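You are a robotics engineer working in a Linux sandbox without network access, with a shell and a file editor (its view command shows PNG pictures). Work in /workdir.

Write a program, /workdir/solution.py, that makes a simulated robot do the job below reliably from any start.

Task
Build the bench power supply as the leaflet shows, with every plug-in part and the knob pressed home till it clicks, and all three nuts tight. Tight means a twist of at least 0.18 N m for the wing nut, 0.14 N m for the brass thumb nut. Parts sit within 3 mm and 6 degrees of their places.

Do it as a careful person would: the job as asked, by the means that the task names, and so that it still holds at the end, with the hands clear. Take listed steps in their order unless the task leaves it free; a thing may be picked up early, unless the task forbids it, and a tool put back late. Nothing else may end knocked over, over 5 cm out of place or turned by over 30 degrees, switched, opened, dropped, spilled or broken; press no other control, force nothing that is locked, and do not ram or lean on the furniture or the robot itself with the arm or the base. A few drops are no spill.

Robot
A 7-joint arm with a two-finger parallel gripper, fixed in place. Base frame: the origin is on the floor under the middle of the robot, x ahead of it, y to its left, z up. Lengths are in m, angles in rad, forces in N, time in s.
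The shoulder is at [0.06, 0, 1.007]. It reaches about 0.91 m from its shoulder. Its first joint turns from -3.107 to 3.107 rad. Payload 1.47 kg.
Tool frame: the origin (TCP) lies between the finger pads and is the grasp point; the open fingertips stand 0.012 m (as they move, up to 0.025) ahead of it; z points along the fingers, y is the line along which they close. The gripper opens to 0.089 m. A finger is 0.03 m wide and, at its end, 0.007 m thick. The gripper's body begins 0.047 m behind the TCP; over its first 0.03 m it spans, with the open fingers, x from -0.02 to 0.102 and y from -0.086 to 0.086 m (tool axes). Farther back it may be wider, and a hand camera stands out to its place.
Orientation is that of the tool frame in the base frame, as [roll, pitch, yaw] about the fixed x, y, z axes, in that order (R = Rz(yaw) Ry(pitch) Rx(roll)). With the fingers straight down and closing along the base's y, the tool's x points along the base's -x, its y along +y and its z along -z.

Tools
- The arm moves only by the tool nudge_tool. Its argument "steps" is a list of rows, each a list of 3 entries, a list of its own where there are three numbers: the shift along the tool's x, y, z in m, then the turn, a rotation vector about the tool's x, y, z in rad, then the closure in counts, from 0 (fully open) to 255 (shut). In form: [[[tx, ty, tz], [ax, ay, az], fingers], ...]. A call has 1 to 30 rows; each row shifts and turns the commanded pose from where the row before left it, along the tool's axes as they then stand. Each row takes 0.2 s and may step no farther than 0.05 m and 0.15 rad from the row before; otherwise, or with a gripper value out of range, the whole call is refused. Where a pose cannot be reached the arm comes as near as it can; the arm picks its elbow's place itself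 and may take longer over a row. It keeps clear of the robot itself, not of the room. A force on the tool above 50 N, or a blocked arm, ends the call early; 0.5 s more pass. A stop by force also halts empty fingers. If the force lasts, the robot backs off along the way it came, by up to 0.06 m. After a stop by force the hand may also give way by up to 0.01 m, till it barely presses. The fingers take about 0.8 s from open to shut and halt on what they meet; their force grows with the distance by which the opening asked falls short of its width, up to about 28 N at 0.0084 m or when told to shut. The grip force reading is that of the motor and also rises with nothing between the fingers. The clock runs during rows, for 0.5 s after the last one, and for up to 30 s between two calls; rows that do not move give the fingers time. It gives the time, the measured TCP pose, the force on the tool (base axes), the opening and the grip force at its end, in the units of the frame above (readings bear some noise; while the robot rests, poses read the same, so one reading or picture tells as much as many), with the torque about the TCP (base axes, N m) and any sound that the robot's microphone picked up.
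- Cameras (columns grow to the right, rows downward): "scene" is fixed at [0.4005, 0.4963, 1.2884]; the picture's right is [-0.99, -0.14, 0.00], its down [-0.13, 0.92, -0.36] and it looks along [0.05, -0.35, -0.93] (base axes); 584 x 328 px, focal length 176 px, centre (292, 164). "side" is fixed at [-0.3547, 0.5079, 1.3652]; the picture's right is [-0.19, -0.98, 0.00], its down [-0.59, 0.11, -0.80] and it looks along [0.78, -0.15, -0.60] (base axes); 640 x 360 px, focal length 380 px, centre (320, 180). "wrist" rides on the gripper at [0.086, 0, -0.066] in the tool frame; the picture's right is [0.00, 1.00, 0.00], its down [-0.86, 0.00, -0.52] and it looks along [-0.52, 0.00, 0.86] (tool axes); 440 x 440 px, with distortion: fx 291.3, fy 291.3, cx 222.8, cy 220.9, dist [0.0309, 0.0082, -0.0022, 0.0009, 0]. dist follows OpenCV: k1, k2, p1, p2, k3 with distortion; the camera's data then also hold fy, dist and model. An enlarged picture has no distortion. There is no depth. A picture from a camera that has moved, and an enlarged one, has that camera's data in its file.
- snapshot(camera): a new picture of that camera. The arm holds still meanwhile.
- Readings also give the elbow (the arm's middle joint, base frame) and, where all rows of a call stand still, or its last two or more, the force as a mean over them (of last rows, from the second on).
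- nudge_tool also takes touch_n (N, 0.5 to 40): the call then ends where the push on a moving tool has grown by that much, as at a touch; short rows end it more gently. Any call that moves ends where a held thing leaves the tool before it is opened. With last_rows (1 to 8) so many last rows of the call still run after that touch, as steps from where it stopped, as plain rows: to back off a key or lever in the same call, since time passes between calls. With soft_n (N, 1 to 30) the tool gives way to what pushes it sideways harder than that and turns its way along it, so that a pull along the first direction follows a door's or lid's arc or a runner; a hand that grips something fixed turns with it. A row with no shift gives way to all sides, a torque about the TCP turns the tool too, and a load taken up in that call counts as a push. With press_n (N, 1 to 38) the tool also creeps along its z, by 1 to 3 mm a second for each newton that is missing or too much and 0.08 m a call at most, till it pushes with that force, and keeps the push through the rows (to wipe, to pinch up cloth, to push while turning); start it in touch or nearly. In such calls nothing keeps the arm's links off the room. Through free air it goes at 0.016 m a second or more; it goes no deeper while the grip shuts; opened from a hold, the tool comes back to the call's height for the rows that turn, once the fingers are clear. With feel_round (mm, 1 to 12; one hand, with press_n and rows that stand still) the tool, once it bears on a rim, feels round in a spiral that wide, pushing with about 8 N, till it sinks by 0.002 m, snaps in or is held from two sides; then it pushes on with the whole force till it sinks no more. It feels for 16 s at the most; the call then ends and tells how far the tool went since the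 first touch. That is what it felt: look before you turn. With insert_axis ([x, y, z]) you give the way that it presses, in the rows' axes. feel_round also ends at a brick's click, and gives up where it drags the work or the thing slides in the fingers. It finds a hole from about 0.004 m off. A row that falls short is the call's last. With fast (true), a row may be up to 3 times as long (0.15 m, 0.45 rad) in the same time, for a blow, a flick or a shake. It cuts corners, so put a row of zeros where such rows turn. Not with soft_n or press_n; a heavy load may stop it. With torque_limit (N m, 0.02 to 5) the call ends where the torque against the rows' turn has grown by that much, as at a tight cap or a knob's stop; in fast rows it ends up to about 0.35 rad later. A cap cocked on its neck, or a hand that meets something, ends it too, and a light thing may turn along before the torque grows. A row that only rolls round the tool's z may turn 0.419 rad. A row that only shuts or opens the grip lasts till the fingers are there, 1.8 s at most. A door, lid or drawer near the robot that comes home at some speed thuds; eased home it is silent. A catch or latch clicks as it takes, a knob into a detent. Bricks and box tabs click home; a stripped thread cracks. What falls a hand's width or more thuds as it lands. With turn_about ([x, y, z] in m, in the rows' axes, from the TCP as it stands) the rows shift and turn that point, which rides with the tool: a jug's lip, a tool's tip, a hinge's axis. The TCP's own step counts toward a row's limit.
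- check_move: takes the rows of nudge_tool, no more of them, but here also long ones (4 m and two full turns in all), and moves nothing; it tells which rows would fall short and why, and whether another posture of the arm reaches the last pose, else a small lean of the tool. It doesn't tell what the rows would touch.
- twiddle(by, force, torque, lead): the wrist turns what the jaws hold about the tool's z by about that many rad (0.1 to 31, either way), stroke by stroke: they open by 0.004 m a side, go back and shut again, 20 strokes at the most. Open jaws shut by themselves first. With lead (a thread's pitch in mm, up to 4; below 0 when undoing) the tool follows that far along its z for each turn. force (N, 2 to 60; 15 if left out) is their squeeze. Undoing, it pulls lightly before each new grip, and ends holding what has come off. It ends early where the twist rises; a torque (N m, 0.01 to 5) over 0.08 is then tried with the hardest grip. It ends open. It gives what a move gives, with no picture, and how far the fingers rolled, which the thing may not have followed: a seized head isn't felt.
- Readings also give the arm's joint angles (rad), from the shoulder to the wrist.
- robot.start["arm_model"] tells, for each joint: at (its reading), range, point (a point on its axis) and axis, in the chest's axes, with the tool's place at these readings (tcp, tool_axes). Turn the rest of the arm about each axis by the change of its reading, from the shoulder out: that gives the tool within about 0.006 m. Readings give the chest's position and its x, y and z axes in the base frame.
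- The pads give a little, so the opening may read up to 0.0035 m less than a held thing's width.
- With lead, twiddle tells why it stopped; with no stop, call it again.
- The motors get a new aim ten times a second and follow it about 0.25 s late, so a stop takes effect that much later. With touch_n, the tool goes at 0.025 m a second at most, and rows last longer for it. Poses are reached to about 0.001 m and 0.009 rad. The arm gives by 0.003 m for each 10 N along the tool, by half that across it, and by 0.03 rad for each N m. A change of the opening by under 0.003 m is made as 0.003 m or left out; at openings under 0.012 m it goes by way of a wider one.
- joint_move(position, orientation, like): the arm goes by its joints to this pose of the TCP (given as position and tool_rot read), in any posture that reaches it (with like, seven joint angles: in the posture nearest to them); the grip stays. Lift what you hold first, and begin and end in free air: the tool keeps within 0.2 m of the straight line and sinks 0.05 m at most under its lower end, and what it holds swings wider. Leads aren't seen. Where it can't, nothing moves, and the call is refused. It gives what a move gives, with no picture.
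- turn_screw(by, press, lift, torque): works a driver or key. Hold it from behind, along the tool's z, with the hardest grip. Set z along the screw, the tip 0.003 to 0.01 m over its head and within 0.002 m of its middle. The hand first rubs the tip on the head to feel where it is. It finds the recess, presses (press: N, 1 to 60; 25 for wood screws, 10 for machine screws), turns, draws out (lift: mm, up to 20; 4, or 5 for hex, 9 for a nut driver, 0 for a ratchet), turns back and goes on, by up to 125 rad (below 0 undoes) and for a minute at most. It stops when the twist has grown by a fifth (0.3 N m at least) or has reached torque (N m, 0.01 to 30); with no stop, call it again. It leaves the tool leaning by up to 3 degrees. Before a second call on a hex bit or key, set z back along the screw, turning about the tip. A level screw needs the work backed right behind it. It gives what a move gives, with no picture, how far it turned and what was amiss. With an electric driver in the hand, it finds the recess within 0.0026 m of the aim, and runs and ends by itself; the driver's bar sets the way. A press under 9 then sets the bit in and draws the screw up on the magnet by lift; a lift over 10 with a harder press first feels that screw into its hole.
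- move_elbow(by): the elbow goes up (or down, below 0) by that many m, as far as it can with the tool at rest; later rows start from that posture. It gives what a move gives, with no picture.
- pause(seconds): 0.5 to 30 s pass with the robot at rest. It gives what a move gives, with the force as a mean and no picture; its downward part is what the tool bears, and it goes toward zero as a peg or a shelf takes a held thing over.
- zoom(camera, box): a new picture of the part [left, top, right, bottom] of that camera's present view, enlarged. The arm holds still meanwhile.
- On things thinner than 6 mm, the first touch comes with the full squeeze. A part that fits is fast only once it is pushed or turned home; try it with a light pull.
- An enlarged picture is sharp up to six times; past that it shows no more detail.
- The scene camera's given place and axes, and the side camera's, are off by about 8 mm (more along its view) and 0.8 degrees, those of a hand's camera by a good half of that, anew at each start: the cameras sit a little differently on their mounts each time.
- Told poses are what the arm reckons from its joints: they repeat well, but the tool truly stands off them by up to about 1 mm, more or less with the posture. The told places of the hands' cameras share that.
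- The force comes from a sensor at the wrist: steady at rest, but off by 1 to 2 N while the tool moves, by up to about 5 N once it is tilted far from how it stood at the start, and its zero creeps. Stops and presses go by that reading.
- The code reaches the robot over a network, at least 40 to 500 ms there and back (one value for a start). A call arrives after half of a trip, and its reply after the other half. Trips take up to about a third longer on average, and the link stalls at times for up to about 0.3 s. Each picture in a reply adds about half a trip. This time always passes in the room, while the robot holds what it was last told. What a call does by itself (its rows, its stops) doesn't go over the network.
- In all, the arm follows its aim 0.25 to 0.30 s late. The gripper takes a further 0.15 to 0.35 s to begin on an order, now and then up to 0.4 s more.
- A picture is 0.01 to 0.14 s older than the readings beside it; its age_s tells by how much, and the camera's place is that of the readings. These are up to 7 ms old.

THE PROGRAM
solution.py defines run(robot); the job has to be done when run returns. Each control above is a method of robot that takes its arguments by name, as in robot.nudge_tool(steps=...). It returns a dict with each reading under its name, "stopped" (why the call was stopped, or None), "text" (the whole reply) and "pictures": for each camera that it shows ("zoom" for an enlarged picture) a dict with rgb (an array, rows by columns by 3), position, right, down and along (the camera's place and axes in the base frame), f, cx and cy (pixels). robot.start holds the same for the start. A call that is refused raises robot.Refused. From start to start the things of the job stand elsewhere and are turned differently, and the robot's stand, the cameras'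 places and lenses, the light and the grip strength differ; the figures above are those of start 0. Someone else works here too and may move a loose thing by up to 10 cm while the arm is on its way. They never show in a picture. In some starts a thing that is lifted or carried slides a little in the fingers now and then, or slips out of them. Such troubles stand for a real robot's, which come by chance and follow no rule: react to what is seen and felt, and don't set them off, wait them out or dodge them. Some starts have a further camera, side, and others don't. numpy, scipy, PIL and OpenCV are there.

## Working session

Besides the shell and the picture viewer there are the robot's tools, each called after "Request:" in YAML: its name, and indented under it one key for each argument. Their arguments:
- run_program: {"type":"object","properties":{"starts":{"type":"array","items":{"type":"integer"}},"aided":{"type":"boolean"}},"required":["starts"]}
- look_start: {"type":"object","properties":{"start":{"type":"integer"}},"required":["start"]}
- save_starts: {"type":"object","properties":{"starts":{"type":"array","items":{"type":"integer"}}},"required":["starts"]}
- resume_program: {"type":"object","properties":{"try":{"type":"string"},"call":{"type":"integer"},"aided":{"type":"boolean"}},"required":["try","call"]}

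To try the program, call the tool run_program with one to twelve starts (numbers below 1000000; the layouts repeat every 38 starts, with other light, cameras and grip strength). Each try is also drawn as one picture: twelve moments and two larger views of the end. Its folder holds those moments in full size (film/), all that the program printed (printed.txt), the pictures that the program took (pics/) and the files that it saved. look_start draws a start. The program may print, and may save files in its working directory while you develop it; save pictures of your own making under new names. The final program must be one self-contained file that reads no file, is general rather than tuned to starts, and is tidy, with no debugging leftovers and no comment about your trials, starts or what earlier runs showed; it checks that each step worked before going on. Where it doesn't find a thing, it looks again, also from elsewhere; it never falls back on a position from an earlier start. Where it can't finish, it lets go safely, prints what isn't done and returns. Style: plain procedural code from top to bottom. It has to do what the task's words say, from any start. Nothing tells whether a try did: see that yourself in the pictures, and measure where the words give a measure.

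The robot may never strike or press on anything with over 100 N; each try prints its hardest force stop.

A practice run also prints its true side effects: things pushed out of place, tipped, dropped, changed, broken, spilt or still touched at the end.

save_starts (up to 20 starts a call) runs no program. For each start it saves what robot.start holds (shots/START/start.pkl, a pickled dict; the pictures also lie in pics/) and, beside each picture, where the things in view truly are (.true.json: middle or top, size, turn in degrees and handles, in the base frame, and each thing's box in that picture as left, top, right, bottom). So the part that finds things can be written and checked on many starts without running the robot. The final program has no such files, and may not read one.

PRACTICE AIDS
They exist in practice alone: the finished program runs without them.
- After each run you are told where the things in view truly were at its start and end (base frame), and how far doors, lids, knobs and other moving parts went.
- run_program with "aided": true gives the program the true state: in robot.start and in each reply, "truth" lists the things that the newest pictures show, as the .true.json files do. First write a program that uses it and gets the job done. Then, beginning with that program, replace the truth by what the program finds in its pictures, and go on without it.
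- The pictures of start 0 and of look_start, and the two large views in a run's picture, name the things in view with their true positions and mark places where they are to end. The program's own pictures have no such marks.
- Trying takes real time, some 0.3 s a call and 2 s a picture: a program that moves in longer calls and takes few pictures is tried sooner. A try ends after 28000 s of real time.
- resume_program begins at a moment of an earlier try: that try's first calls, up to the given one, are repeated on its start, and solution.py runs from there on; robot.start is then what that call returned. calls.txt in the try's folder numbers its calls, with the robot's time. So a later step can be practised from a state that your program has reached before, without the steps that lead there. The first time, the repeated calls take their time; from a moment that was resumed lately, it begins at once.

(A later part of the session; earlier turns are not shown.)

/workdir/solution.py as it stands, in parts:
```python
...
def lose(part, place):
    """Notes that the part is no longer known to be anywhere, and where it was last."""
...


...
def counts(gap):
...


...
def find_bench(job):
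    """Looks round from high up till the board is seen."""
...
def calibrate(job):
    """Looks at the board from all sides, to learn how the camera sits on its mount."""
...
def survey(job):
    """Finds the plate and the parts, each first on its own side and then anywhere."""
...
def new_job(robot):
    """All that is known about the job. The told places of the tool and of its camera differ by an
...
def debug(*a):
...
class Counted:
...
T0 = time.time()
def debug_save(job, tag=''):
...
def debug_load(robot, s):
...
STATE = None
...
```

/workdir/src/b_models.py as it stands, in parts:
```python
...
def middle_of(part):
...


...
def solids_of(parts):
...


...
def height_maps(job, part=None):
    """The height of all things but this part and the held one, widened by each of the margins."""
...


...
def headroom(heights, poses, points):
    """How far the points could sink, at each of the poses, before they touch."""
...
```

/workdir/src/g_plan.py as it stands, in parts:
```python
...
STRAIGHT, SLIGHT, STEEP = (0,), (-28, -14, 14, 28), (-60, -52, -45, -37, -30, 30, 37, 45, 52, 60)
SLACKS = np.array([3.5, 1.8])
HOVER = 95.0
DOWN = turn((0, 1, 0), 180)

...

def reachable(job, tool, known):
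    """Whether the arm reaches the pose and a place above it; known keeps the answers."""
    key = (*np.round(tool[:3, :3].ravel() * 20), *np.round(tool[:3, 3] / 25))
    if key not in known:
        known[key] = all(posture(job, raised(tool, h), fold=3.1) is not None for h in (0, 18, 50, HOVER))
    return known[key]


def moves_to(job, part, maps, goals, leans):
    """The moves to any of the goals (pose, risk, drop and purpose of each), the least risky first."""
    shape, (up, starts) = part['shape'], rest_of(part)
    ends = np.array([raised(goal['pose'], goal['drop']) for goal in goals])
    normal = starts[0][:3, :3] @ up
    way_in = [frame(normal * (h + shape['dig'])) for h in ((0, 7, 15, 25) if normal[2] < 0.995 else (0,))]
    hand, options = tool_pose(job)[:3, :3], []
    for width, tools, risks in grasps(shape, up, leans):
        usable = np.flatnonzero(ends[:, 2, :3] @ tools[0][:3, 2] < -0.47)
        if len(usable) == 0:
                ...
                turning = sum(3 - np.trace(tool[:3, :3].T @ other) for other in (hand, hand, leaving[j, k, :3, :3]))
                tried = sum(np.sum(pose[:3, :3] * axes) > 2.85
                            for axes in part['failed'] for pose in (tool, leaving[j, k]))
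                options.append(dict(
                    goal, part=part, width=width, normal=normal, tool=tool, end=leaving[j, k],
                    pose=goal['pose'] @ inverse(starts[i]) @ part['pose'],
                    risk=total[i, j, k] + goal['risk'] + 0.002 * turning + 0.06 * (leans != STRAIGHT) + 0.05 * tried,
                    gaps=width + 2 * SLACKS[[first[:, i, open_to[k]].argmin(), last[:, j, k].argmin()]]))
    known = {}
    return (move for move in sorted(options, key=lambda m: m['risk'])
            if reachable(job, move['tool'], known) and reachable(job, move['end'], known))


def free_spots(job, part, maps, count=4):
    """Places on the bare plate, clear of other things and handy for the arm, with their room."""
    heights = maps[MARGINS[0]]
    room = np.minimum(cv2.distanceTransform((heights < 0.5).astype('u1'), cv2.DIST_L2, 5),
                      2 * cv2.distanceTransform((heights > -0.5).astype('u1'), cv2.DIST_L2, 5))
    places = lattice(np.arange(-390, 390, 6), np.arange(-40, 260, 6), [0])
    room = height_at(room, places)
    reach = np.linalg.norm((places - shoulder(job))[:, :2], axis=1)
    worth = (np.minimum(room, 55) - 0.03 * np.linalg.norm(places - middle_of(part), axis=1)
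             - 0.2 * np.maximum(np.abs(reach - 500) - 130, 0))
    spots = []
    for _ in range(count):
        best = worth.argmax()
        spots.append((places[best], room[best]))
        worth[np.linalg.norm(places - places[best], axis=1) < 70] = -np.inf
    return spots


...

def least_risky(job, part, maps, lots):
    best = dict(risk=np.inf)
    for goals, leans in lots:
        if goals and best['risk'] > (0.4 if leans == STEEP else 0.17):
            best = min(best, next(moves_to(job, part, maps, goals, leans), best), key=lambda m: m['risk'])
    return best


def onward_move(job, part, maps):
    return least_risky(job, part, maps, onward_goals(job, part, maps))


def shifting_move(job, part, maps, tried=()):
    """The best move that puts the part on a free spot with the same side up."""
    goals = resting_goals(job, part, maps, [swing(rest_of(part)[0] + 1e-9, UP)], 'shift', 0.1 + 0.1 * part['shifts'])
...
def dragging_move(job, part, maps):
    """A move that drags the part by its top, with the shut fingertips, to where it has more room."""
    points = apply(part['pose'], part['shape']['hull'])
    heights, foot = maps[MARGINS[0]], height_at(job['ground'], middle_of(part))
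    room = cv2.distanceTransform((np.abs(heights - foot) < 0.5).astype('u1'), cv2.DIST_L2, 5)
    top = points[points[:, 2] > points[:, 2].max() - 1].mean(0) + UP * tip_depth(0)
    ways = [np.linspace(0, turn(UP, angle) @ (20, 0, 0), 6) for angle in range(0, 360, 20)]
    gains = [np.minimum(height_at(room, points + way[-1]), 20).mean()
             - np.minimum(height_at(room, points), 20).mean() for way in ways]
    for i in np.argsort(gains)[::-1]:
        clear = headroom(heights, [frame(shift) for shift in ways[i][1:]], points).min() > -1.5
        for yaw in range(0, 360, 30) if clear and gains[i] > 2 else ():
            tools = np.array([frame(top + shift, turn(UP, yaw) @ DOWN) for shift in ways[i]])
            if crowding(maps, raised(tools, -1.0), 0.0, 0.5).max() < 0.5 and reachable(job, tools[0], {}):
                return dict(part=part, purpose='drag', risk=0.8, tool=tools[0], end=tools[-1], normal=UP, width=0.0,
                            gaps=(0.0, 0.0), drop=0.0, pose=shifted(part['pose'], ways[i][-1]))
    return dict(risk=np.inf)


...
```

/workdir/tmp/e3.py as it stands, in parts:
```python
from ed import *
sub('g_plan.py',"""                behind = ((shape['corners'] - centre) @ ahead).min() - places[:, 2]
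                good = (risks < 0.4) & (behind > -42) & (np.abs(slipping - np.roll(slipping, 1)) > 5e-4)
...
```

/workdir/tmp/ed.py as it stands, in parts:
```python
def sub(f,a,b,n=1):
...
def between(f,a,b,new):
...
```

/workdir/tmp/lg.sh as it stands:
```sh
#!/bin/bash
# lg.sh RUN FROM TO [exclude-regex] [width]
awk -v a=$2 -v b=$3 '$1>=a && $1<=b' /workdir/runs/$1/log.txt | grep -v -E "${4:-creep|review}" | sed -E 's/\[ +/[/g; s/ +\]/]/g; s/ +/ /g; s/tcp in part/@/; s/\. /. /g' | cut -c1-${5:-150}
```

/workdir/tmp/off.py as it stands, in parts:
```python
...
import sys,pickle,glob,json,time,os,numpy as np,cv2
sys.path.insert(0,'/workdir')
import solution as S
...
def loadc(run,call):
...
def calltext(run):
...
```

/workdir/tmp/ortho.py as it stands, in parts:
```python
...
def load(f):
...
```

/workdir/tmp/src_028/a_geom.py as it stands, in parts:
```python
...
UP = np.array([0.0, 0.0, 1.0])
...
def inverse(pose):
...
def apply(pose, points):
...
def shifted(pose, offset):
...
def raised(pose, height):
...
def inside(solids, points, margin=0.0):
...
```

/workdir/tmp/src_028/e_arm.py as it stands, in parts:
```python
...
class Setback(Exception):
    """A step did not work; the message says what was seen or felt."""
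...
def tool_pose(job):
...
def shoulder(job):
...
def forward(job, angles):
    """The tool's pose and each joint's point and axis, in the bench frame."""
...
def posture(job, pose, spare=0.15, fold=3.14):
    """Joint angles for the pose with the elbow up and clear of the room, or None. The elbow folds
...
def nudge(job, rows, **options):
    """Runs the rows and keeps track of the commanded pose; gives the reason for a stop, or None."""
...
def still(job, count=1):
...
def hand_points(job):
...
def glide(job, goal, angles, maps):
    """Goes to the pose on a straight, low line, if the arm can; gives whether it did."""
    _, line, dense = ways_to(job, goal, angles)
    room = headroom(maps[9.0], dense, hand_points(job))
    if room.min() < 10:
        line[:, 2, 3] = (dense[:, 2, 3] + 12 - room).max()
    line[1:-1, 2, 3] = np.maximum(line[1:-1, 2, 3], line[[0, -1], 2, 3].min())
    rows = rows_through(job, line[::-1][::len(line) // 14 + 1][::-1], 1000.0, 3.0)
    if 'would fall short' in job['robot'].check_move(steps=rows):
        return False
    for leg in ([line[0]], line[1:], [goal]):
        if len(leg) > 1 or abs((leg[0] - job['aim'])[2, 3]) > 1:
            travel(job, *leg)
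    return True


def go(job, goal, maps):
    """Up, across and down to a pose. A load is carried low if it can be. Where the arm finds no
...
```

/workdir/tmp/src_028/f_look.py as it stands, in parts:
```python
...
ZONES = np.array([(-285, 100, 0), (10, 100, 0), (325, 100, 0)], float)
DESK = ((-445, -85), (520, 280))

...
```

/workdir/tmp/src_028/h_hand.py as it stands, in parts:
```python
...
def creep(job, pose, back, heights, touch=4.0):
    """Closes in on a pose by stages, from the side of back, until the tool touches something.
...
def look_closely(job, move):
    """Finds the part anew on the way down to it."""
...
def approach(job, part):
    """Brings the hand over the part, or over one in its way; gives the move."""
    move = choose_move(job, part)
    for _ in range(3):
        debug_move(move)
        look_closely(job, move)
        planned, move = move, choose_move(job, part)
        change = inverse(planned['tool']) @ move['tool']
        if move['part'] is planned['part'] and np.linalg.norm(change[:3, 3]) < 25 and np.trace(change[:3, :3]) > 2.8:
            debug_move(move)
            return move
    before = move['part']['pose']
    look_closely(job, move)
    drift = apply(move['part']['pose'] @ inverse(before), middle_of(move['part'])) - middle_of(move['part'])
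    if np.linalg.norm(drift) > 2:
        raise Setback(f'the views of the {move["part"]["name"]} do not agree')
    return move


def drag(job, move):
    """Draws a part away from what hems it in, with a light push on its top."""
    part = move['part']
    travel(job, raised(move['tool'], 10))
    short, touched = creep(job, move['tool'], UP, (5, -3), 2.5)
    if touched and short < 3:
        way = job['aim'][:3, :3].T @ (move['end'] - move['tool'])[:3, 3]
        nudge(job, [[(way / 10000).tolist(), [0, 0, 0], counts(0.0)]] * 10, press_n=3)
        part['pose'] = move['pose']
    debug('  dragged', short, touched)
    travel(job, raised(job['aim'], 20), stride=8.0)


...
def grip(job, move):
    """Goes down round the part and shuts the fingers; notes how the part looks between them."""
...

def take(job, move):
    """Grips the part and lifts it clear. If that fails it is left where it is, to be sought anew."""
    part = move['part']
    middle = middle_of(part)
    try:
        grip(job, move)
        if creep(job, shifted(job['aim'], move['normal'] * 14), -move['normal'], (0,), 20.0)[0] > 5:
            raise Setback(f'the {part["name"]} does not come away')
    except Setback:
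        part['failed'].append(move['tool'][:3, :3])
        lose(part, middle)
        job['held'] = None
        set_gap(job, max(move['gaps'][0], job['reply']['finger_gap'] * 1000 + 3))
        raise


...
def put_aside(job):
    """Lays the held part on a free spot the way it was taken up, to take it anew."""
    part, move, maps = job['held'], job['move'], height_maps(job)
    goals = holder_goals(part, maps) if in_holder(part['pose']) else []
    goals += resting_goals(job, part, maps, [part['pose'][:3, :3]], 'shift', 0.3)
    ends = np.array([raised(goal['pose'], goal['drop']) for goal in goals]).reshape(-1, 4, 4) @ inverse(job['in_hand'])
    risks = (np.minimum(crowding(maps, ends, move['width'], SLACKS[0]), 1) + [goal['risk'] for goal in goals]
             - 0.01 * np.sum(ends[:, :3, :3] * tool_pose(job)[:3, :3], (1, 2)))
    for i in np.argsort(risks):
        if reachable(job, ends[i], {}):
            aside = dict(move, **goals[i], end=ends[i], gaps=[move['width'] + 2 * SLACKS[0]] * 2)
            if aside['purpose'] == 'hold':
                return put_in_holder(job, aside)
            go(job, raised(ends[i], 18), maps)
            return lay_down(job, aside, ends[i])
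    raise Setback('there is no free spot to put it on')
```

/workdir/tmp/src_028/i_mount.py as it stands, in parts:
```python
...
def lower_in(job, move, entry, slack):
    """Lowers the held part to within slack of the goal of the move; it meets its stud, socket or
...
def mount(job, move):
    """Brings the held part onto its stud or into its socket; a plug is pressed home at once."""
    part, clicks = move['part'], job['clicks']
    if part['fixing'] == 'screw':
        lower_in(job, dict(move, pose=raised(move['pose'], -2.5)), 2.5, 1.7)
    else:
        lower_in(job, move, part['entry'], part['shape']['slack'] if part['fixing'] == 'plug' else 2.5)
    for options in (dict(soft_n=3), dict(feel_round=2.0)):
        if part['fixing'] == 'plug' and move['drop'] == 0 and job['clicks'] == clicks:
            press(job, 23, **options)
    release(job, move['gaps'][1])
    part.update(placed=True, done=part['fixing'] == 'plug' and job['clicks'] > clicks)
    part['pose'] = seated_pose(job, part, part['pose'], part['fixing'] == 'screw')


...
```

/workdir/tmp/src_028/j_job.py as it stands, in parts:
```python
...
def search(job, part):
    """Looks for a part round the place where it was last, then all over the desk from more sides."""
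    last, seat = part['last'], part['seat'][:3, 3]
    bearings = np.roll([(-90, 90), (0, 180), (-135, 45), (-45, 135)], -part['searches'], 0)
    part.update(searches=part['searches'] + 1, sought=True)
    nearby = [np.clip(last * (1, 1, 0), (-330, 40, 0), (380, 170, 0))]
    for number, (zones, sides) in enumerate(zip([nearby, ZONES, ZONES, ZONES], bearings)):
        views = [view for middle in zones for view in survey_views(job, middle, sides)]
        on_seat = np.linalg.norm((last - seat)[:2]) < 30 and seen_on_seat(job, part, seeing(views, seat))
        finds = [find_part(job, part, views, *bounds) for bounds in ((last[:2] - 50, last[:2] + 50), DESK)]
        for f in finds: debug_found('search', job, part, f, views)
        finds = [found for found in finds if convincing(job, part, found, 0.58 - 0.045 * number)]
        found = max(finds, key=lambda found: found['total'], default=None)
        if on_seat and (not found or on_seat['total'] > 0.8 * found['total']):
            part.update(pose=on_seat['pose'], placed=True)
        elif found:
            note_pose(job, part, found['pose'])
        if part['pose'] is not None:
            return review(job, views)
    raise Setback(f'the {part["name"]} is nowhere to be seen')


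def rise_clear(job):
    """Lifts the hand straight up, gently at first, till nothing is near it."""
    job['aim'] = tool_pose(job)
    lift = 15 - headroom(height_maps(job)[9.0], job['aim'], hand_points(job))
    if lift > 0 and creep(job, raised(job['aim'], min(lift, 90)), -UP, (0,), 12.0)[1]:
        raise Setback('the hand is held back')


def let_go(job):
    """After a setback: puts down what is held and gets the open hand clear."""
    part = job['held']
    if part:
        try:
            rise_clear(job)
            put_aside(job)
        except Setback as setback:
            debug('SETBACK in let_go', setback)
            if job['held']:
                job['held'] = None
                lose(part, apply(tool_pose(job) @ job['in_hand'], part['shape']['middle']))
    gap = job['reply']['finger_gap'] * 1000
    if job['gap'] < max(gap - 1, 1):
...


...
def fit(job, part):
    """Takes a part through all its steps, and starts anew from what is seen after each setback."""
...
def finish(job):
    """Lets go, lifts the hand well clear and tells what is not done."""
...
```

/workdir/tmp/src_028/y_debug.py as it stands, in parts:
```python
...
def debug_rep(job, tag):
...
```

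```bash
cd /workdir/tmp; mkdir -p frozen; cp ../solution.py frozen/solution.py; sed "s#'/workdir')#'/workdir/tmp/frozen')#" off.py > frozen/off.py; cp reg.py frozen/; cd frozen; export OMP_NUM_THREADS=1 OPENBLAS_NUM_THREADS=1; (TOL=2 python reg.py survey . $(ls ../../runs | grep ^028) > ../reg_s.txt 2>&1 &); (python reg.py close . 028_start{2,7,13,14,19} > ../reg_c.txt 2>&1 &); cd ..; ./lg.sh 028_start19 200 330 'creep|review|CHECK|grip|local|rise|ease' 130 | grep -E "capac" | head -20; grep -h -B3 -A1 "fell short of its aim" ../runs/028_start{14,19}/log.txt | sed -E 's/\[ +/[/g; s/ +\]/]/g; s/ +/ /g' | cut -c1-150
```

```text
 244 move capacitor turn 0.03 45h 45l w 25 drop 0.0 [32. 32.] @ [-0. 16.62 38.12] to [-150. 14. 0.]
 250 close capacitor c0.90 e0.73 [295.11 36.73 12.46] up [0. 1. -0.] [-1.43 -1.24 0.01] [-0. -0. 0.46]
 250 move capacitor turn 0.03 45h 45l w 25 drop 0.0 [32. 32.] @ [0. 16.62 38.12] to [-150. 14. 0.]
 256 ref capacitor c0.00 e0.92 [295.14 37.07 12.09] up [0. 1. -0.] [-0.03 -0.15 -0.03] [-0. -0. 0.]
 262 held capacitor c0.00 e0.94 [-149.84 14.27 38.48] up [-0. -0. 1.] [0.04 0.16 0.04] [0. 0. 0.]
 266 move capacitor mount 0.01 0 0 w 25 drop 0.0 [32. 32.] @ [0. 0. 40.25] to [19.76 216.58 12.01]
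 272 close capacitor c-0.12 e0.55 [-149.94 13.8 21.26] up [-0. -0. 1.] [0.55 -0.23 0.07] [0. 0. 6.03]
 272 SETBACK capacitor the capacitor is not where it was seen
 282 search capacitor NONE
 282 search capacitor c0.33 e0.67 [-225.31 54.11 21.21] up [0. -0. 1.]
 282 move capacitor mount 0.01 0 0 w 25 drop 0.0 [32. 32.] @ [0. -0. 40.25] to [19.76 216.58 12.01]
 286 close capacitor c0.53 e0.85 [-225.7 54.83 21.2] up [0. 0. 1.] [-0.39 0.71 0.05] [0.01 0. 1.26]
 286 move capacitor mount 0.01 0 0 w 25 drop 0.0 [32. 32.] @ [-0. 0. 40.25] to [19.76 216.58 12.01]
 292 ref capacitor c0.00 e0.90 [-225.78 54.9 21.34] up [0. 0. 1.] [-0.38 -0.09 -0.38] [-0. 0. 0.]
 298 held capacitor c0.00 e0.95 [20.05 216.55 57.27] up [-0. 0. 1.] [0.01 0.1 0.01] [0. 0. 0.]
 307 move capacitor turn 0.01 6l 60h w 25 drop 0.0 [32. 32.] @ [-1.7 16.85 34.74] to [-210. 26. 0.]
 313 close capacitor c-0.88 e0.31 [399.97 -56.22 8.54] up [-0.09 0.91 0.4] [0.51 0.19 0.] [-0. 0. -2.99]
 313 SETBACK capacitor the capacitor is not where it was seen
 325 search capacitor NONE
 325 search capacitor NONE
 388 grip 25 25.0 27.6 [0.7, 0.5, 0.6] short 0.22 False
 389 ref capacitor c0.00 e0.94 [229.63 129.07 12.35] up [0. 1. -0.] [-0.35 0.08 -0.35] [-0.03 -0.01 -0.05]
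 390 creep 0 [0.6 -0.25 0.32] [0.05 0.1 0.2] [0.5, 0.2, 0.3] None
 394 SETBACK capacitor the arm fell short of its aim
 394 CHECKPOINT setback clock 543 cpu 92 real 1092 mem 280
--
 84 grip 58.2 58.8 28.1 [0.1, 0.3, 0.1] short -0.38 False
 85 ref transformer c0.00 e0.73 [-418.63 -29.35 9.22] up [0.25 0.04 0.97] [-0.62 0.03 -0.71] [0.03 0. 0.]
 86 creep 0 [-0.14 0.08 -0.03] [-0.2 0.21 0.19] [0.4, 0.0, -3.3] None
 89 SETBACK transformer the arm fell short of its aim
 89 CHECKPOINT setback clock 159 cpu 53 real 425 mem 277
 91 SETBACK in let_go the arm fell short of its aim
 104 search transformer c0.68 e0.84 LEAN [-355.84 122.69 19.71] up [0.18 -0.14 0.97]
```

```bash
cd /workdir/tmp; cat > cc.py <<'EOF'
import sys,re
run,a,b=sys.argv[1],int(sys.argv[2]),int(sys.argv[3])
L=open(f'/workdir/runs/{run}/calls_full.txt').read().split('\n')
for h,t in zip(L[::2],L[1::2]):
    n=int(h.split()[0])
    if a<=n<=b:
        f=[x.strip() for x in t.split(' | ')]
        keep=[x for x in f if not x.startswith(('clock','tool_rot','chest','elbow','mean force','wrist_torque','grip_force','joints allow','picture')) and x]
        print(re.sub(r"nudge_tool |'|[{}]|position.*like|orientation.*",'',h)[:70],'|',' '.join(keep).replace('position: ','').replace('ft_force: ','F').replace('finger_gap: ','g').replace('joint angles: ','q').replace(', ',' ')[:int(sys.argv[4]) if len(sys.argv)>4 else 230])
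EOF
python cc.py 028_start19 86 92; python cc.py 028_start14 390 395; ./lg.sh 028_start19 78 125 'creep|review|CHECK|local|rise|ease' 130
```

```text
86 steps: 5, touch_n: 20.0  | [0.04 0.5398 0.7835] F[0.4 0.0 -3.3] g0.0588 q[1.663 0.611 0.005 1.716 -0.19 1.023 2.445]
87 check_move steps: 13  | every row is in reach
88 steps: 3  | [0.0397 0.5398 0.8443] F[0.4 0.3 -3.8] g0.0588 q[1.663 0.515 0.012 1.679 -0.185 1.155 2.428]
89 steps: 13  | [0.4262 0.482 0.8483] F[-21.1 -2.3 8.3] g0.0576 q[1.0 0.593 -0.112 1.566 0.106 1.011 1.621]
90 check_move steps: 9  | every row is in reach
91 steps: 9  | [0.1977 0.5984 0.797] F[2.0 0.0 10.6] g0.0572 q[1.511 0.829 -0.143 1.312 -0.103 1.183 2.323]
92 steps: 2  | [0.1975 0.5982 0.7969] F[0.2 0.1 -0.1] g0.0628 q[1.511 0.829 -0.141 1.314 -0.103 1.183 2.323]
390 steps: 5, touch_n: 20.0  | [0.5026 0.2342 0.7959] F[0.5 0.2 0.3] g0.025 q[0.682 0.436 -0.012 2.026 -0.672 0.899 -0.913]
391 check_move steps: 11  | every row is in reach
392 steps: 3  | [0.5025 0.2343 0.8587] F[0.6 0.3 -0.1] g0.025 q[0.674 0.314 0.01 2.005 -0.616 1.023 -1.002]
393 steps: 21  | [0.1538 0.393 0.8582] F[1.0 -0.3 0.3] g0.025 q[0.752 -0.262 0.644 2.827 3.046 0.52 -2.902]
394 steps: 3  | [0.1537 0.3931 0.8134] F[0.7 -0.3 0.5] g0.025 q[-0.063 -0.394 1.576 2.843 3.061 0.726 -2.653] out of reach approached as far as the arm can: row 2 (row 2: the arm would meet the robot's body; short by 0.013 m and 0.0 rad)
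395 check_move steps: 13  | every row is in reach
 79 close transformer c0.50 e0.86 LEAN [-417.88 -29.69 10.14] up [0.25 0.04 0.97] [-0.49 0.63 1.17] [-1.01 0.22 4.79]
 79 move transformer mount 0.02 14h 0 w 58.2 drop 0.0 [65.2 65.2] @ [-0. 0. 23.98] to [-97.22 209.33 14.61]
 84 grip 58.2 58.8 28.1 [0.1, 0.3, 0.1] short -0.38 False
 85 ref transformer c0.00 e0.73 [-418.63 -29.35 9.22] up [0.25 0.04 0.97] [-0.62 0.03 -0.71] [0.03 0. 0.]
 89 SETBACK transformer the arm fell short of its aim
 91 SETBACK in let_go the arm fell short of its aim
 104 search transformer c0.68 e0.84 LEAN [-355.84 122.69 19.71] up [0.18 -0.14 0.97]
 104 search transformer c0.69 e0.84 LEAN [-355.86 122.69 19.71] up [0.19 -0.13 0.97]
 104 move transformer mount 0.02 13l 0 w 58.2 drop 0.0 [65.2 65.2] @ [-0. -0. 23.98] to [-97.22 209.33 14.61]
 108 close transformer c0.75 e0.86 [-355.87 122.86 19.99] up [0.19 -0.13 0.97] [-0.01 0.17 0.7] [-0.01 -0.01 0.7]
 108 move transformer mount 0.02 13l 0 w 58.2 drop 0.0 [65.2 65.2] @ [-0. 0. 23.98] to [-97.22 209.33 14.61]
 113 grip 58.2 58.8 27.6 [-0.1, 0.4, -0.2] short 0.04 False
 114 ref transformer c0.00 e0.75 [-355.42 122.85 19.88] up [0.19 -0.13 0.97] [-0.64 0.33 -0.72] [-0.07 -0. 0.]
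 119 held transformer c0.00 e0.88 [-97.85 209.7 83.28] up [0. -0. 1.] [0.02 -0.11 0.02] [-0.04 0. 0.]
 124 in 0 -0.31 drop 0.0 [0.26 -0.02]
```

```bash
cd /workdir/tmp; cat > e1.py <<'EOF'
from off import *
run='028_start19'
job=loadc(run,89); print('aim',job['aim'][:3,3],'tool',tool_pose(job)[:3,3],job['aim'][:3,2],tool_pose(job)[:3,2]); print('shoulder',shoulder(job)); print(job['bench'])
print('in hand',job['in_hand'], 'part', tool_pose(job)@job['in_hand'])
print([ (p['name'],np.round(middle_of(p))) for p in job['parts'] if p['pose'] is not None and middle_of(p)[0]<-50])
print(forward(job,np.array(job['reply']['joint angles']))[1])
EOF
python e1.py; ls ../runs/028_start19/film | head -20; grep -E "^(89|91) " -A1 ../runs/028_start19/calls_full.txt | cut -c1-330
```

```text
aim [-110.01  203.25   96.43] tool [-110.69  203.25   96.91] [-0.02 -0.02 -1.  ] [-0.03 -0.02 -1.  ]
shoulder [ -28.07 -395.27  254.52]
[[  0.71   0.71   0.   359.91]
 [ -0.71   0.71   0.   259.08]
 [ -0.    -0.     1.   752.45]
 [  0.     0.     0.     1.  ]]
in hand [[ 0.96  0.26 -0.   -0.65]
 [ 0.26 -0.96  0.    0.02]
 [-0.   -0.   -1.   23.37]
 [ 0.    0.    0.    1.  ]] part [[   0.97    0.25    0.02 -111.93]
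 [  -0.25    0.97    0.02  202.63]
 [  -0.02   -0.03    1.     73.57]
 [   0.      0.      0.      1.  ]]
[('rubber pad', array([-97., 209.,  13.])), ('transformer', array([-418.,  -30.,    9.])), ('clamp disc', array([-340.,   30.,   13.])), ('wing nut', array([-216.,   34.,    7.])), ('rectifier', array([-222.,  247.,   14.])), ('yellow fuse', array([-293.,  222.,    7.])), ('red fuse', array([-269.,  118.,    5.])), ('knob', array([-191.,  164.,    9.]))]
[[ -28.07 -395.27  254.52]
 [ -28.07 -395.27  254.52]
 [ -63.3  -235.43  497.55]
 [ -66.91 -191.91  468.38]
 [ -99.71  134.93  344.09]
 [ -99.71  134.93  344.09]
 [-107.06  208.23  245.28]]
00_0s.png
01_86s.png
02_143s.png
03_232s.png
04_322s.png
05_500s.png
06_686s.png
07_990s.png
08_1158s.png
09_1426s.png
10_1666s.png
11_2008s.png
89 nudge_tool {'steps': 13} 
    clock: 158.9 | position: [0.4262, 0.482, 0.8483] | tool_rot: [3.117, 0.026, -0.773] | ft_force: [-21.1, -2.3, 8.3] | wrist_torque: [-0.13, 0.76, -0.11] | finger_gap: 0.0576 | grip_force: 23.4 | joint angles: [1.0, 0.593, -0.112, 1.566, 0.106, 1.011, 1.621] | elbow: [0.1772, 0.1711, 1.2211] | joints allow a turn about the too
--
91 nudge_tool {'steps': 9} 
    clock: 161.8 | position: [0.1977, 0.5984, 0.797] | tool_rot: [3.138, -0.267, -0.869] | ft_force: [2.0, 0.0, 10.6] | wrist_torque: [-0.31, 0.13, 0.03] | finger_gap: 0.0572 | grip_force: 23.6 | joint angles: [1.511, 0.829, -0.143, 1.312, -0.103, 1.183, 2.323] | elbow: [0.0819, 0.2499, 1.167] | joints allow a turn about the too
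```

```bash
cd /workdir/tmp; grep -E "^(89|91) " -A1 ../runs/028_start19/calls_full.txt | cut -c330-700; grep -E "^ *(88|89|91)\b" ../runs/028_start19/calls.txt | cut -c1-900; cat > e1.py <<'EOF'
from off import *
import collections
# all free-air moves that ended with a large force
for run in sorted(os.listdir('/workdir/runs')):
    if run[:3] not in ('026','028','025','024'): continue
    L=calltext(run); prev=None
    for n,(h,t) in L.items():
        m=re.search(r'ft_force: (\[.*?\])',t)
        if not m: continue
        F=np.array(json.loads(m[1]))
        if 'nudge' in h and not re.search('touch_n|press_n|torque',h) and np.linalg.norm(F)>8 and prev is not None and np.linalg.norm(F-prev)>7 and "'steps': 2}" not in h and "'steps': 1}" not in h: print(run,h[:40],F,prev)
        prev=F
EOF
python e1.py
```

```text
ol's z of: [1.745, -5.236] | chest position: [-0.0008, -0.0003, 1.007] | chest axes: [[1.0, -0.0001, 0.0006], [0.0001, 1.0, 0.0002], [-0.0006, -0.0002, 1.0]]


ol's z of: [1.047, -5.76] | chest position: [-0.0003, -0.0003, 1.007] | chest axes: [[1.0, 0.0001, 0.0], [-0.0001, 1.0, 0.0002], [0.0, -0.0002, 1.0]]
88 155.6 s nudge_tool
89 158.9 s nudge_tool
91 161.8 s nudge_tool
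028_start19 89 nudge_tool {'steps': 13}  [-21.1  -2.3   8.3] [ 0.4  0.3 -3.8]
028_start19 91 nudge_tool {'steps': 9}  [ 2.   0.  10.6] [-21.1  -2.3   8.3]
```

```bash
cd /workdir/tmp; grep -h SLID ../runs/02[4-8]*/log.txt | sed -E 's/\[ +/[/g; s/ +\]/]/g; s/ +/ /g; s/c0.00//; s/\[[^]]*\] up \[[^]]*\]//' | cut -c1-100; cat reg_s.txt reg_c.txt | cut -c1-120
```

```text
 670 SLID meter panel  e0.88  [-0.36 0.3 -5.64] [0. -0.09 -0.01]
 492 SLID meter panel  e0.85  [-0.13 0.25 -4.92] [0.03 -0.3 -0.04]
 841 SLID red fuse  e0.92  [-1.99 -0.21 1.87] [-0. 0.94 0.]
 167 SLID capacitor  e0.96  [0.02 -0.29 1.06] [-0.01 -0.12 -0.01]
 86 SLID transformer  e0.89  [0.36 0.25 -1.54] [0.03 0.53 0.]
 718 SLID purple relay  e0.90  [0.02 0.25 0.02] [0.01 -0.94 -0.01]
 639 SLID orange relay  e0.92  [-1.95 0.08 5.1] [0.04 2.33 -0.04]
 707 SLID white relay  e0.95  [-0.93 0.25 2.45] [-0.05 -0.14 0.05]
 143 SLID white relay  e0.93  [-1.84 -0.31 4.59] [0. -1.04 -0.01]
 166 SLID white relay  e0.92  [-0.31 -0.38 2.86] [0.02 0.22 0.]
 243 SLID yellow fuse  e0.92  [0.71 -0.23 3.84] [-0.01 10.9 0.02]
 296 SLID yellow fuse  e0.94  [-1.01 0.35 5.73] [-0.01 10.24 0.01]
 325 SLID yellow fuse  e0.96  [1.67 -0.07 1.91] [0. 4.32 -0.]
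 472 SLID red fuse  e0.91  [-0.43 -0.05 2.87] [0. -0.05 -0.]
 111 SLID orange relay  e0.91  [-0.27 0. 2.68] [0. 2.52 -0.01]
 336 SLID red fuse  e0.91  [-0.23 -0.39 -0.48] [0.03 1.92 -0.02]
 152 SLID white relay  e0.87  [-0.24 -0.09 0.05] [0.01 1.27 -0.]
 166 SLID white relay  e0.92  [0.03 -0.23 0.45] [-0.01 1.47 0.01]
 136 SLID transformer  e0.89  [1.15 0.21 -2.07] [0.11 1.04 0.02]
 377 SLID rectifier  e0.91  [0.45 0.17 3.5] [-0.03 1.79 0.03]
1337 SLID red fuse  e0.92  [-0.42 -0.04 -0.12] [-0. -1.66 -0.]
 324 SLID capacitor  e0.95  [0.58 0.14 -0.82] [-0.01 0.24 0.01]
 596 SLID purple relay  e0.93  [-0.25 -0.07 6.51] [0.07 -3.88 -0.06]
 392 SLID rectifier  e0.94  [-2.71 -0.15 3.86] [0.01 0. -0.01]
 465 SLID terminal block  e0.94  [-0.47 -0.05 -0.41] [-0.01 0.02 0.01]
 548 SLID white relay  e0.90  [-0.41 0.03 -0.11] [0.01 1.33 -0.]
 731 SLID rectifier  e0.91  [1.24 -0.01 1.28] [0.02 0.63 -0.02]
 807 SLID terminal block  e0.92  [-1.45 -0.06 1.79] [0. -1.32 0.]
 888 SLID orange relay  e0.87  [-1.18 -0.11 1.96] [0.02 1.65 -0.02]
 911 SLID orange relay  e0.88  [-0.3 0.13 2.9] [-0.02 0.49 0.]
 960 SLID white relay  e0.91  [0.58 0.01 0.31] [0. -2.7 -0.]
 85 SLID transformer  e0.90  [0.77 0.04 -1.81] [0.04 0.75 0.01]
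 94 SLID transformer  e0.92  [0.05 0.17 1.12] [0.06 0.19 0.]
1100 SLID thumb nut  e0.84  [-0.41 -0.01 6.69] [-0. 0.34 -0.]
start2 378 (c0.43 e0.91) NONE
start2 428 (c0.72 e0.85) rectifier d7.7 up 0.00->0.99 c0.53 e0.48 LEAN yaw 79
```

```bash
cd /workdir/tmp; cat > e4.py <<'EOF'
from ed import *
# graded strain of the arm
between('g_plan.py','def reachable(job','def moves_to','''def strain(job, tool, known):
    """The risk that the arm does not get to the pose from above: with its elbow folded, or with
    its wrist nearly straight or turned far round. Known keeps the answers."""
    key = (*np.round(tool[:3, :3].ravel() * 20), *np.round(tool[:3, 3] / 25))
    if key not in known:
        postures = [posture(job, raised(tool, height), fold=3.1) for height in (0, 18, 50, HOVER)]
        known[key] = np.inf
        if all(angles is not None for angles in postures):
            most, least = np.abs(postures).max(0), np.abs(postures).min(0)
            known[key] = np.maximum([most[2] - 0.5, most[3] - 2.6, most[4] - 1.5, 0.45 - least[5]], 0) @ STRAINS
    return known[key]


''')
sub('g_plan.py',"HOVER = 95.0\n","STRAINS = np.array([0.2, 0.25, 0.15, 0.3])\nHOVER = 95.0\n")
sub('g_plan.py','''def moves_to(job, part, maps, goals, leans):
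    """The moves to any of the goals (pose, risk, drop and purpose of each), the least risky first."""''','''def moves_to(job, part, maps, goals, leans):
    """The moves to any of the goals (pose, risk, drop and purpose of each), reach aside."""''')
between('g_plan.py',"    known = {}\n    return (move for move","def free_spots","    return options\n\n\n")
between('g_plan.py',"def least_risky(","def onward_move",'''def least_risky(job, part, maps, lots):
    """The best move to the goals; each lot is tried only if those before it gave no good one."""
    best, known = dict(risk=np.inf), {}
    for goals, leans in lots:
        if goals and best['risk'] > (0.4 if leans == STEEP else 0.17):
            for move in sorted(moves_to(job, part, maps, goals, leans), key=lambda m: m['risk']):
                for key in ('tool', 'end'):
                    if move['risk'] < best['risk'] - 0.01:
                        move['risk'] += strain(job, move[key], known)
                best = move if move['risk'] < best['risk'] - 0.01 else best
    return best


''')
sub('g_plan.py',"and reachable(job, tools[0], {}):","and strain(job, tools[0], {}) < 1:")
sub('h_hand.py',"        if reachable(job, ends[i], {}):","        if strain(job, ends[i], {}) < 0.2:")
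sub('h_hand.py',"            go(job, raised(ends[i], 18), maps)","            go(job, raised(ends[i], 30), maps)")
sub('e_arm.py',"""    if room.min() < 10:
        line[:, 2, 3] = (dense[:, 2, 3] + 12 - room).max()""","""    if room.min() < 10:
        line[:, 2, 3] = (dense[:, 2, 3] + 14 - room).max()""")
# approach
between('h_hand.py',"    before = move['part']['pose']\n    look_closely","def drag(",'''    before = inverse(move['part']['pose']) @ move['tool']
    look_closely(job, move)
    if not any(alike(pose @ before, move['tool'], 2.5, 8) for pose in like_poses(move['part'])):
        raise Setback(f'the views of the {move["part"]["name"]} do not agree')
    return move


''')
EOF
python e4.py; cat reg_s.txt reg_c.txt | cut -c1-120
```

```text
start14 48 (c0.61 e0.67) NONE
start14 48 (c0.08 e0.28) thumb nut d3.7 up -0.00->-0.54 c-0.00 e0.39 LEAN yaw -2
start14 48 (c0.23 e0.00) NONE
start14 48 (c0.07 e0.33) thumb nut d1.5 up 0.00->0.54 c-0.02 e0.42 LEAN yaw 123
start2 378 (c0.43 e0.91) NONE
start2 428 (c0.72 e0.85) rectifier d7.7 up 0.00->0.99 c0.53 e0.48 LEAN yaw 79
```

```bash
cd /workdir/tmp; cat > e4.py <<'EOF'
from ed import *
between('h_hand.py',"    before = inverse(move['part']['pose']) @ move['tool']","def drag(",'''    part, before = move['part'], move['part']['pose']
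    look_closely(job, move)
    if not inside(solids_of([part]), apply(before, part['shape']['hull']), 1.5).all():
        raise Setback(f'the views of the {part["name"]} do not agree')
    part['pose'] = before
    return move


''')
between('h_hand.py','def take(job, move):','    except Setback:\n        part[\'failed\']','''def lift(job, way):
    """Draws the held part away; one that sticks in its holder is eased out with a steady pull."""
    goal = shifted(job['aim'], way * 14)
    if creep(job, goal, -way, (0,), 20.0)[0] > 5:
        nudge(job, still(job, 8), press_n=16, soft_n=3, insert_axis=(job['aim'][:3, :3].T @ way).tolist())
        debug_rep(job, 'pull')
        job['slid'] = True
        if (goal - tool_pose(job))[:3, 3] @ way > 5:
            raise Setback(f'the {job["held"]["name"]} does not come away')


def take(job, move):
    """Grips the part and lifts it clear. If that fails it is left where it is, to be sought anew."""
    part = move['part']
    middle = middle_of(part)
    try:
        grip(job, move)
        lift(job, move['normal'])
''')
sub('j_job.py',"""        take(job, move)
        {'mount': mount, 'hold': put_in_holder}.get(move['purpose'], set_down)(job, move)
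""","""        take(job, move)
        move['part']['shifts'] += move['purpose'] == 'shift'
        move['part']['failed'].append(move['end'][:3, :3])
        {'mount': mount, 'hold': put_in_holder}.get(move['purpose'], set_down)(job, move)
        move['part']['failed'].pop()
""")
sub('j_job.py',"""    lift = 15 - headroom(height_maps(job)[9.0], job['aim'], hand_points(job))
    if lift > 0 and creep(job, raised(job['aim'], min(lift, 90)), -UP, (0,), 12.0)[1]:""","""    rise = np.clip(15 - headroom(height_maps(job)[9.0], job['aim'], hand_points(job)), 15, 90)
    if creep(job, raised(job['aim'], rise), -UP, (0,), 12.0)[1]:""")
sub('j_job.py',"zip([nearby, ZONES, ZONES, ZONES], bearings)","zip([nearby, ZONES, FAR_ZONES, FAR_ZONES], bearings)")
sub('j_job.py',"(380, 170, 0))]","(520, 170, 0))]")
sub('f_look.py',"DESK = ((-445, -85), (520, 280))","FAR_ZONES = np.array([(-300, 60, 0), (0, 140, 0), (300, 140, 0), (560, 40, 0)], float)\nDESK = ((-445, -85), (720, 280))")
sub('i_mount.py',"""        lower_in(job, dict(move, pose=raised(move['pose'], -2.5)), 2.5, 1.7)
""","""        lower_in(job, dict(move, pose=raised(move['pose'], -2.5)), 2.5, 1.7)
        if (move['pose'] - tool_pose(job) @ job['in_hand'])[2, 3] > 5.5 and not job['slid']:
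            raise Setback(f'the {part["name"]} slid down its stud and caught no thread')
""")
EOF
python e4.py; cd ..; grep -n "lift" src/*.py | grep -v '"""' | cut -c1-120; cat tmp/reg_s.txt tmp/reg_c.txt | cut -c1-120
```

```text
src/e_arm.py:209:    lift = max(0.0, 45 - headroom(maps[9.0], np.concatenate([arc, dense]), hand_points(job)).min())
src/e_arm.py:210:    if lift > 0:
src/e_arm.py:211:        travel(job, raised(job['aim'], lift))
src/e_arm.py:212:    if swing_to(job, raised(goal, lift), angles):
src/e_arm.py:213:        return travel(job, goal) if lift > 0 else None
src/e_arm.py:216:        if swing_to(job, raised(forward(job, part_way)[0], lift), part_way):
src/f_look.py:131:            lift = centre[2] + 80 - tool_pose(job)[2, 3]
src/f_look.py:132:            if lift > 0:
src/f_look.py:133:                travel(job, raised(tool_pose(job), lift))
src/g_plan.py:166:    drops, lift = ((0.0,), part['entry']) if part['fixing'] == 'screw' else ((0.0, 2.0, 4.0), 0)
src/g_plan.py:167:    seats = [dict(pose=raised(pose, lift), drop=drop, purpose='mount', risk=0.012 * drop + 0.1 * (up[2
src/h_hand.py:166:def lift(job, way):
src/h_hand.py:183:        lift(job, move['normal'])
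src/i_mount.py:138:def roll(job, angle, lift=0.0, **options):
src/i_mount.py:140:    row = [[0, 0, -lift / count / 1000], [0, 0, angle / count], counts(job['gap'])]
start14 48 (c0.61 e0.67) NONE
start14 48 (c0.08 e0.28) thumb nut d3.7 up -0.00->-0.54 c-0.00 e0.39 LEAN yaw -2
start14 48 (c0.23 e0.00) NONE
start14 48 (c0.07 e0.33) thumb nut d1.5 up 0.00->0.54 c-0.02 e0.42 LEAN yaw 123
start15 48 (c0.60 e0.73) NONE
start15 48 (c-0.01 e0.45) thumb nut d2.9 up -1.00->0.51 c-0.11 e0.44 LEAN yaw 163
start15 48 (c0.04 e0.34) thumb nut d1.3 up 0.21->0.52 c-0.11 e0.46 LEAN yaw 148
start2 378 (c0.43 e0.91) NONE
start2 428 (c0.72 e0.85) rectifier d7.7 up 0.00->0.99 c0.53 e0.48 LEAN yaw 79
```

```bash
cd /workdir/tmp; sed -i 's/^def lift(job, way)/def draw_out(job, way)/; s/        lift(job, move\[.normal.\])/        draw_out(job, move['"'"'normal'"'"'])/' ../src/h_hand.py; cd ..; ./build.sh z_dev; cd tmp; for r in 14 15; do grep -E "(survey|search) thumb|c0.61 e0.67|c0.60 e0.73" ../runs/028_start$r/log.txt | sed -E 's/\[ +/[/g; s/ +\]/]/g; s/ +/ /g' | cut -c1-110; done; ./lg.sh 028_start2 370 430 'creep|review|CHECK|local|rise|ease|grip|ref|held|move' 110
```

```text
 48 survey thumb nut c0.61 e0.67 [187.83 -29.02 6.54] up [-0. 0. 1.]
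 48 survey thumb nut c0.08 e0.28 [285.87 32.93 9.69] up [-0. 1. -0.]
 48 survey thumb nut c0.07 e0.33 [284.76 32.5 9.68] up [0. 1. 0.]
 68 search thumb nut NONE
 68 search thumb nut NONE
 98 search thumb nut NONE
 98 search thumb nut c0.11 e0.59 LEAN [284.61 34.17 7.07] up [-0.11 0.04 0.99]
 48 survey thumb nut c0.60 e0.73 [176.31 41.56 6.64] up [0. 0. 1.]
 48 survey thumb nut c-0.01 e0.45 LEAN [374.12 87.57 7.17] up [0.06 0.04 -1.]
 48 survey thumb nut c0.04 e0.34 LEAN [374.78 88.51 9.81] up [0.41 0.89 0.21]
 58 search thumb nut NONE
 58 search thumb nut NONE
 88 search thumb nut NONE
 88 search thumb nut c0.74 e0.65 [373.97 88. 6.52] up [0. 0. 1.]
 378 close capacitor c0.43 e0.91 [211.12 -29.28 12.73] up [-0. 1. -0.] [2.4 2.43 0.28] [-0. -0.01 -0.01]
 392 down -0.41 True
 400 close capacitor c0.63 e0.91 [210.41 128.91 21.2] up [0. -0. 1.] [0.18 0.11 0.05] [0. 0.01 -7.12]
 418 in 0 1.08 drop 0.0 [-0.02 0.1]
 419 press 23 {'soft_n': 3} [64.53 215.77 11.62] aim [0.03 0.46 -0.09] [0.3, -0.2, 20.8] [-0.01, 0.18, 0.03] 0
 428 close rectifier c0.72 e0.85 [-215.76 232.82 13.9] up [1. 0. 0.] [-0.15 -0.64 -0.1] [-0. 0. 0.3]
```

```bash
cd /workdir/tmp; cat reg_s.txt reg_c.txt | cut -c1-120; python - <<'EOF'
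import pickle,glob
for s in range(20):
    d=pickle.load(open(f'/workdir/shots/{s}/start.pkl','rb')); print(s,d['position'],d['pictures']['wrist']['f'],end='; ')
EOF
```

```text
start14 48 (c0.61 e0.67) NONE
start14 48 (c0.08 e0.28) thumb nut d3.7 up -0.00->-0.54 c-0.00 e0.39 LEAN yaw -2
start14 48 (c0.23 e0.00) NONE
start14 48 (c0.07 e0.33) thumb nut d1.5 up 0.00->0.54 c-0.02 e0.42 LEAN yaw 123
start15 48 (c0.60 e0.73) NONE
start15 48 (c-0.01 e0.45) thumb nut d2.9 up -1.00->0.51 c-0.11 e0.44 LEAN yaw 163
start15 48 (c0.04 e0.34) thumb nut d1.3 up 0.21->0.52 c-0.11 e0.46 LEAN yaw 148
start2 378 (c0.43 e0.91) NONE
start2 428 (c0.72 e0.85) rectifier d7.7 up 0.00->0.99 c0.53 e0.48 LEAN yaw 79
start2 576 (c0.20 e0.80) NONE
start7 254 (c0.40 e0.91) NONE
start7 276 (c-0.05 e0.49) NONE
start7 567 (c0.21 e0.79) NONE
start13 347 (c0.77 e0.58) rectifier d8.2 up 0.76->0.27 c0.82 e0.86 LEAN yaw -88
0 [0.4469, -0.1213, 1.0367] 291.3; 1 [0.4215, -0.0048, 1.0992] 291.3; 2 [0.398, 0.0399, 1.0636] 291.3; 3 [0.4737, -0.0147, 1.0262] 291.3; 4 [0.3571, -0.3443, 1.0116] 291.3; 5 [0.4226, 0.3265, 1.07] 291.3; 6 [0.462, -0.0267, 0.9928] 291.3; 7 [0.3823, 0.135, 1.0995] 291.3; 8 [0.4499, 0.2848, 1.017] 291.3; 9 [0.4099, 0.1967, 1.0711] 291.3; 10 [0.2615, 0.3456, 1.0537] 291.3; 11 [0.1357, 0.4593, 1.065] 291.3; 12 [0.4543, 0.2817, 1.0127] 291.3; 13 [0.3587, 0.3583, 0.9952] 291.3; 14 [0.1107, 0.4335, 1.0214] 291.3; 15 [0.3723, 0.1194, 0.9901] 291.3; 16 [0.3886, -0.2505, 1.0502] 291.3; 17 [0.2368, 0.3066, 1.0088] 291.3; 18 [0.3694, 0.1448, 1.0937] 291.3; 19 [0.3785, 0.2667, 1.0697] 291.3; 
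```

```bash
cd /workdir/tmp; cat > e4.py <<'EOF'
from ed import *
sub('j_job.py',"""        except Setback as setback:
            debug('SETBACK', part['name'], setback); debug_save(job, 'setback')""","""        except (Setback, job['robot'].Refused, ValueError) as setback:
            debug('SETBACK', part['name'], setback, '' if isinstance(setback, Setback) else 'CRASH ' + __import__('traceback').format_exc()); debug_save(job, 'setback')""")
EOF
python e4.py; cat > ../src/z_dev.py <<'EOF'


PLAIN_NUDGE, DROPS = nudge, []


def nudge(job, rows, **options):
    part = job['held']
    number = part and [p is part for p in job['parts']].index(True)
    if part and number in DROPS and not options and sum(np.hypot(*(job['aim'][:2, :3] @ r[0])) > 0.008 for r in rows) >= 4:
        DROPS.remove(number)
        k = int(RNG.integers(0, min(4, len(rows) - 3)))
        job.update(held=None, gap=job['move']['width'] + 10)
        PLAIN_NUDGE(job, rows[:k] + [[r[0], r[1], counts(job['gap'])] for r in rows[k:k + 3]] + still(job, 2))
        lose(part, apply(tool_pose(job) @ job['in_hand'], part['shape']['middle']))
        raise Setback('DROPPED on purpose')
    return PLAIN_NUDGE(job, rows, **options)


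def run(robot):
    import traceback
    global RNG
    key = round(robot.start['position'][0], 4)
    DROPS.extend(PLAN.get(KEYS.get(key), []))
    RNG = np.random.default_rng(int(key * 1e4) + SEED)
    wanted = ONLY.get(KEYS.get(key), range(20))
    robot = Counted(robot)
    job = debug_load(robot, STATE) if STATE else new_job(robot)
    try:
        if not STATE:
            find_bench(job)
            calibrate(job)
            survey(job)
            debug_save(job, 'survey')
        skipped = 0
        for number, part in enumerate(job['parts']):
            if not part['done'] and number in wanted and skipped < 2 and time.time() - T0 < LIMIT:
                try:
                    fit(job, part)
                except Setback as setback:
                    print(f'Skipped: {setback}')
                    skipped += 1
                    let_go(job)
    except Setback as setback:
        print(f'Stopped: {setback}')
    except Exception:
        debug('CRASH', traceback.format_exc()); print('CRASH')
    finish(job)
    debug_save(job, 'end')
KEYS = {x: s for s, x in enumerate([0.4469, 0.4215, 0.398, 0.4737, 0.3571, 0.4226, 0.462, 0.3823, 0.4499, 0.4099, 0.2615, 0.1357, 0.4543, 0.3587, 0.1107, 0.3723, 0.3886, 0.2368, 0.3694, 0.3785])}
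PATIENCE, LIMIT, SEED, ONLY = 6, 3700, 0, {}
PLAN = {0: [0, 4, 8, 12, 17], 1: [1, 5, 9, 13, 19], 3: [2, 6, 10, 14, 18], 4: [3, 7, 11, 15, 16], 8: [0, 3, 8, 14, 19], 9: [2, 4, 7, 12, 17], 10: [3, 6, 8, 13, 16], 12: [1, 5, 9, 15, 18]}
EOF
cd ..; ./build.sh z_dev; cd tmp; pkill -f reg.py; export OMP_NUM_THREADS=1 OPENBLAS_NUM_THREADS=1; (timeout 150 python mc.py 400 480 > mc0.txt &  timeout 150 python mc.py 480 560 > mc1.txt; wait); cat mc0.txt mc1.txt | wc -l; grep -h -E "FAIL|Error|[0-9][0-9]s$" mc0.txt mc1.txt | cut -c1-150; python -m pyflakes ../solution.py 2>&1 | head
```

```text
95
ok   438 s6 thumb nut side2 at [231. -24.] z-0 s0.39/0/0/w19 t0.40/59h/30l/w19 m0.06/0/0/w19 10s
ok   457 s11 thumb nut side1 at [  8. -18.] z0 s0.45/0/0/w19 t0.42/59h/30l/w19 s0.33/0/0/w19 t0.30/59h/30l/w19 m0.03/0/0/w19 23s
ok   488 s6 regulator card side5 at [299. 150.] z0 s0.60/0/0/w58 m0.28/29l/59h/w58 30s
ok   497 s7 thumb nut side1 at [262. 100.] z-0 s0.41/0/0/w19 t0.42/59h/30l/w19 s0.55/0/0/w19 s0.43/0/0/w19 t0.30/59h/30l/w19 m0.03/0/0/w19 44s
python3.13: No module named pyflakes
```

```bash
cd /workdir; cp -r src tmp/src_029
```

```text
(no output)
```

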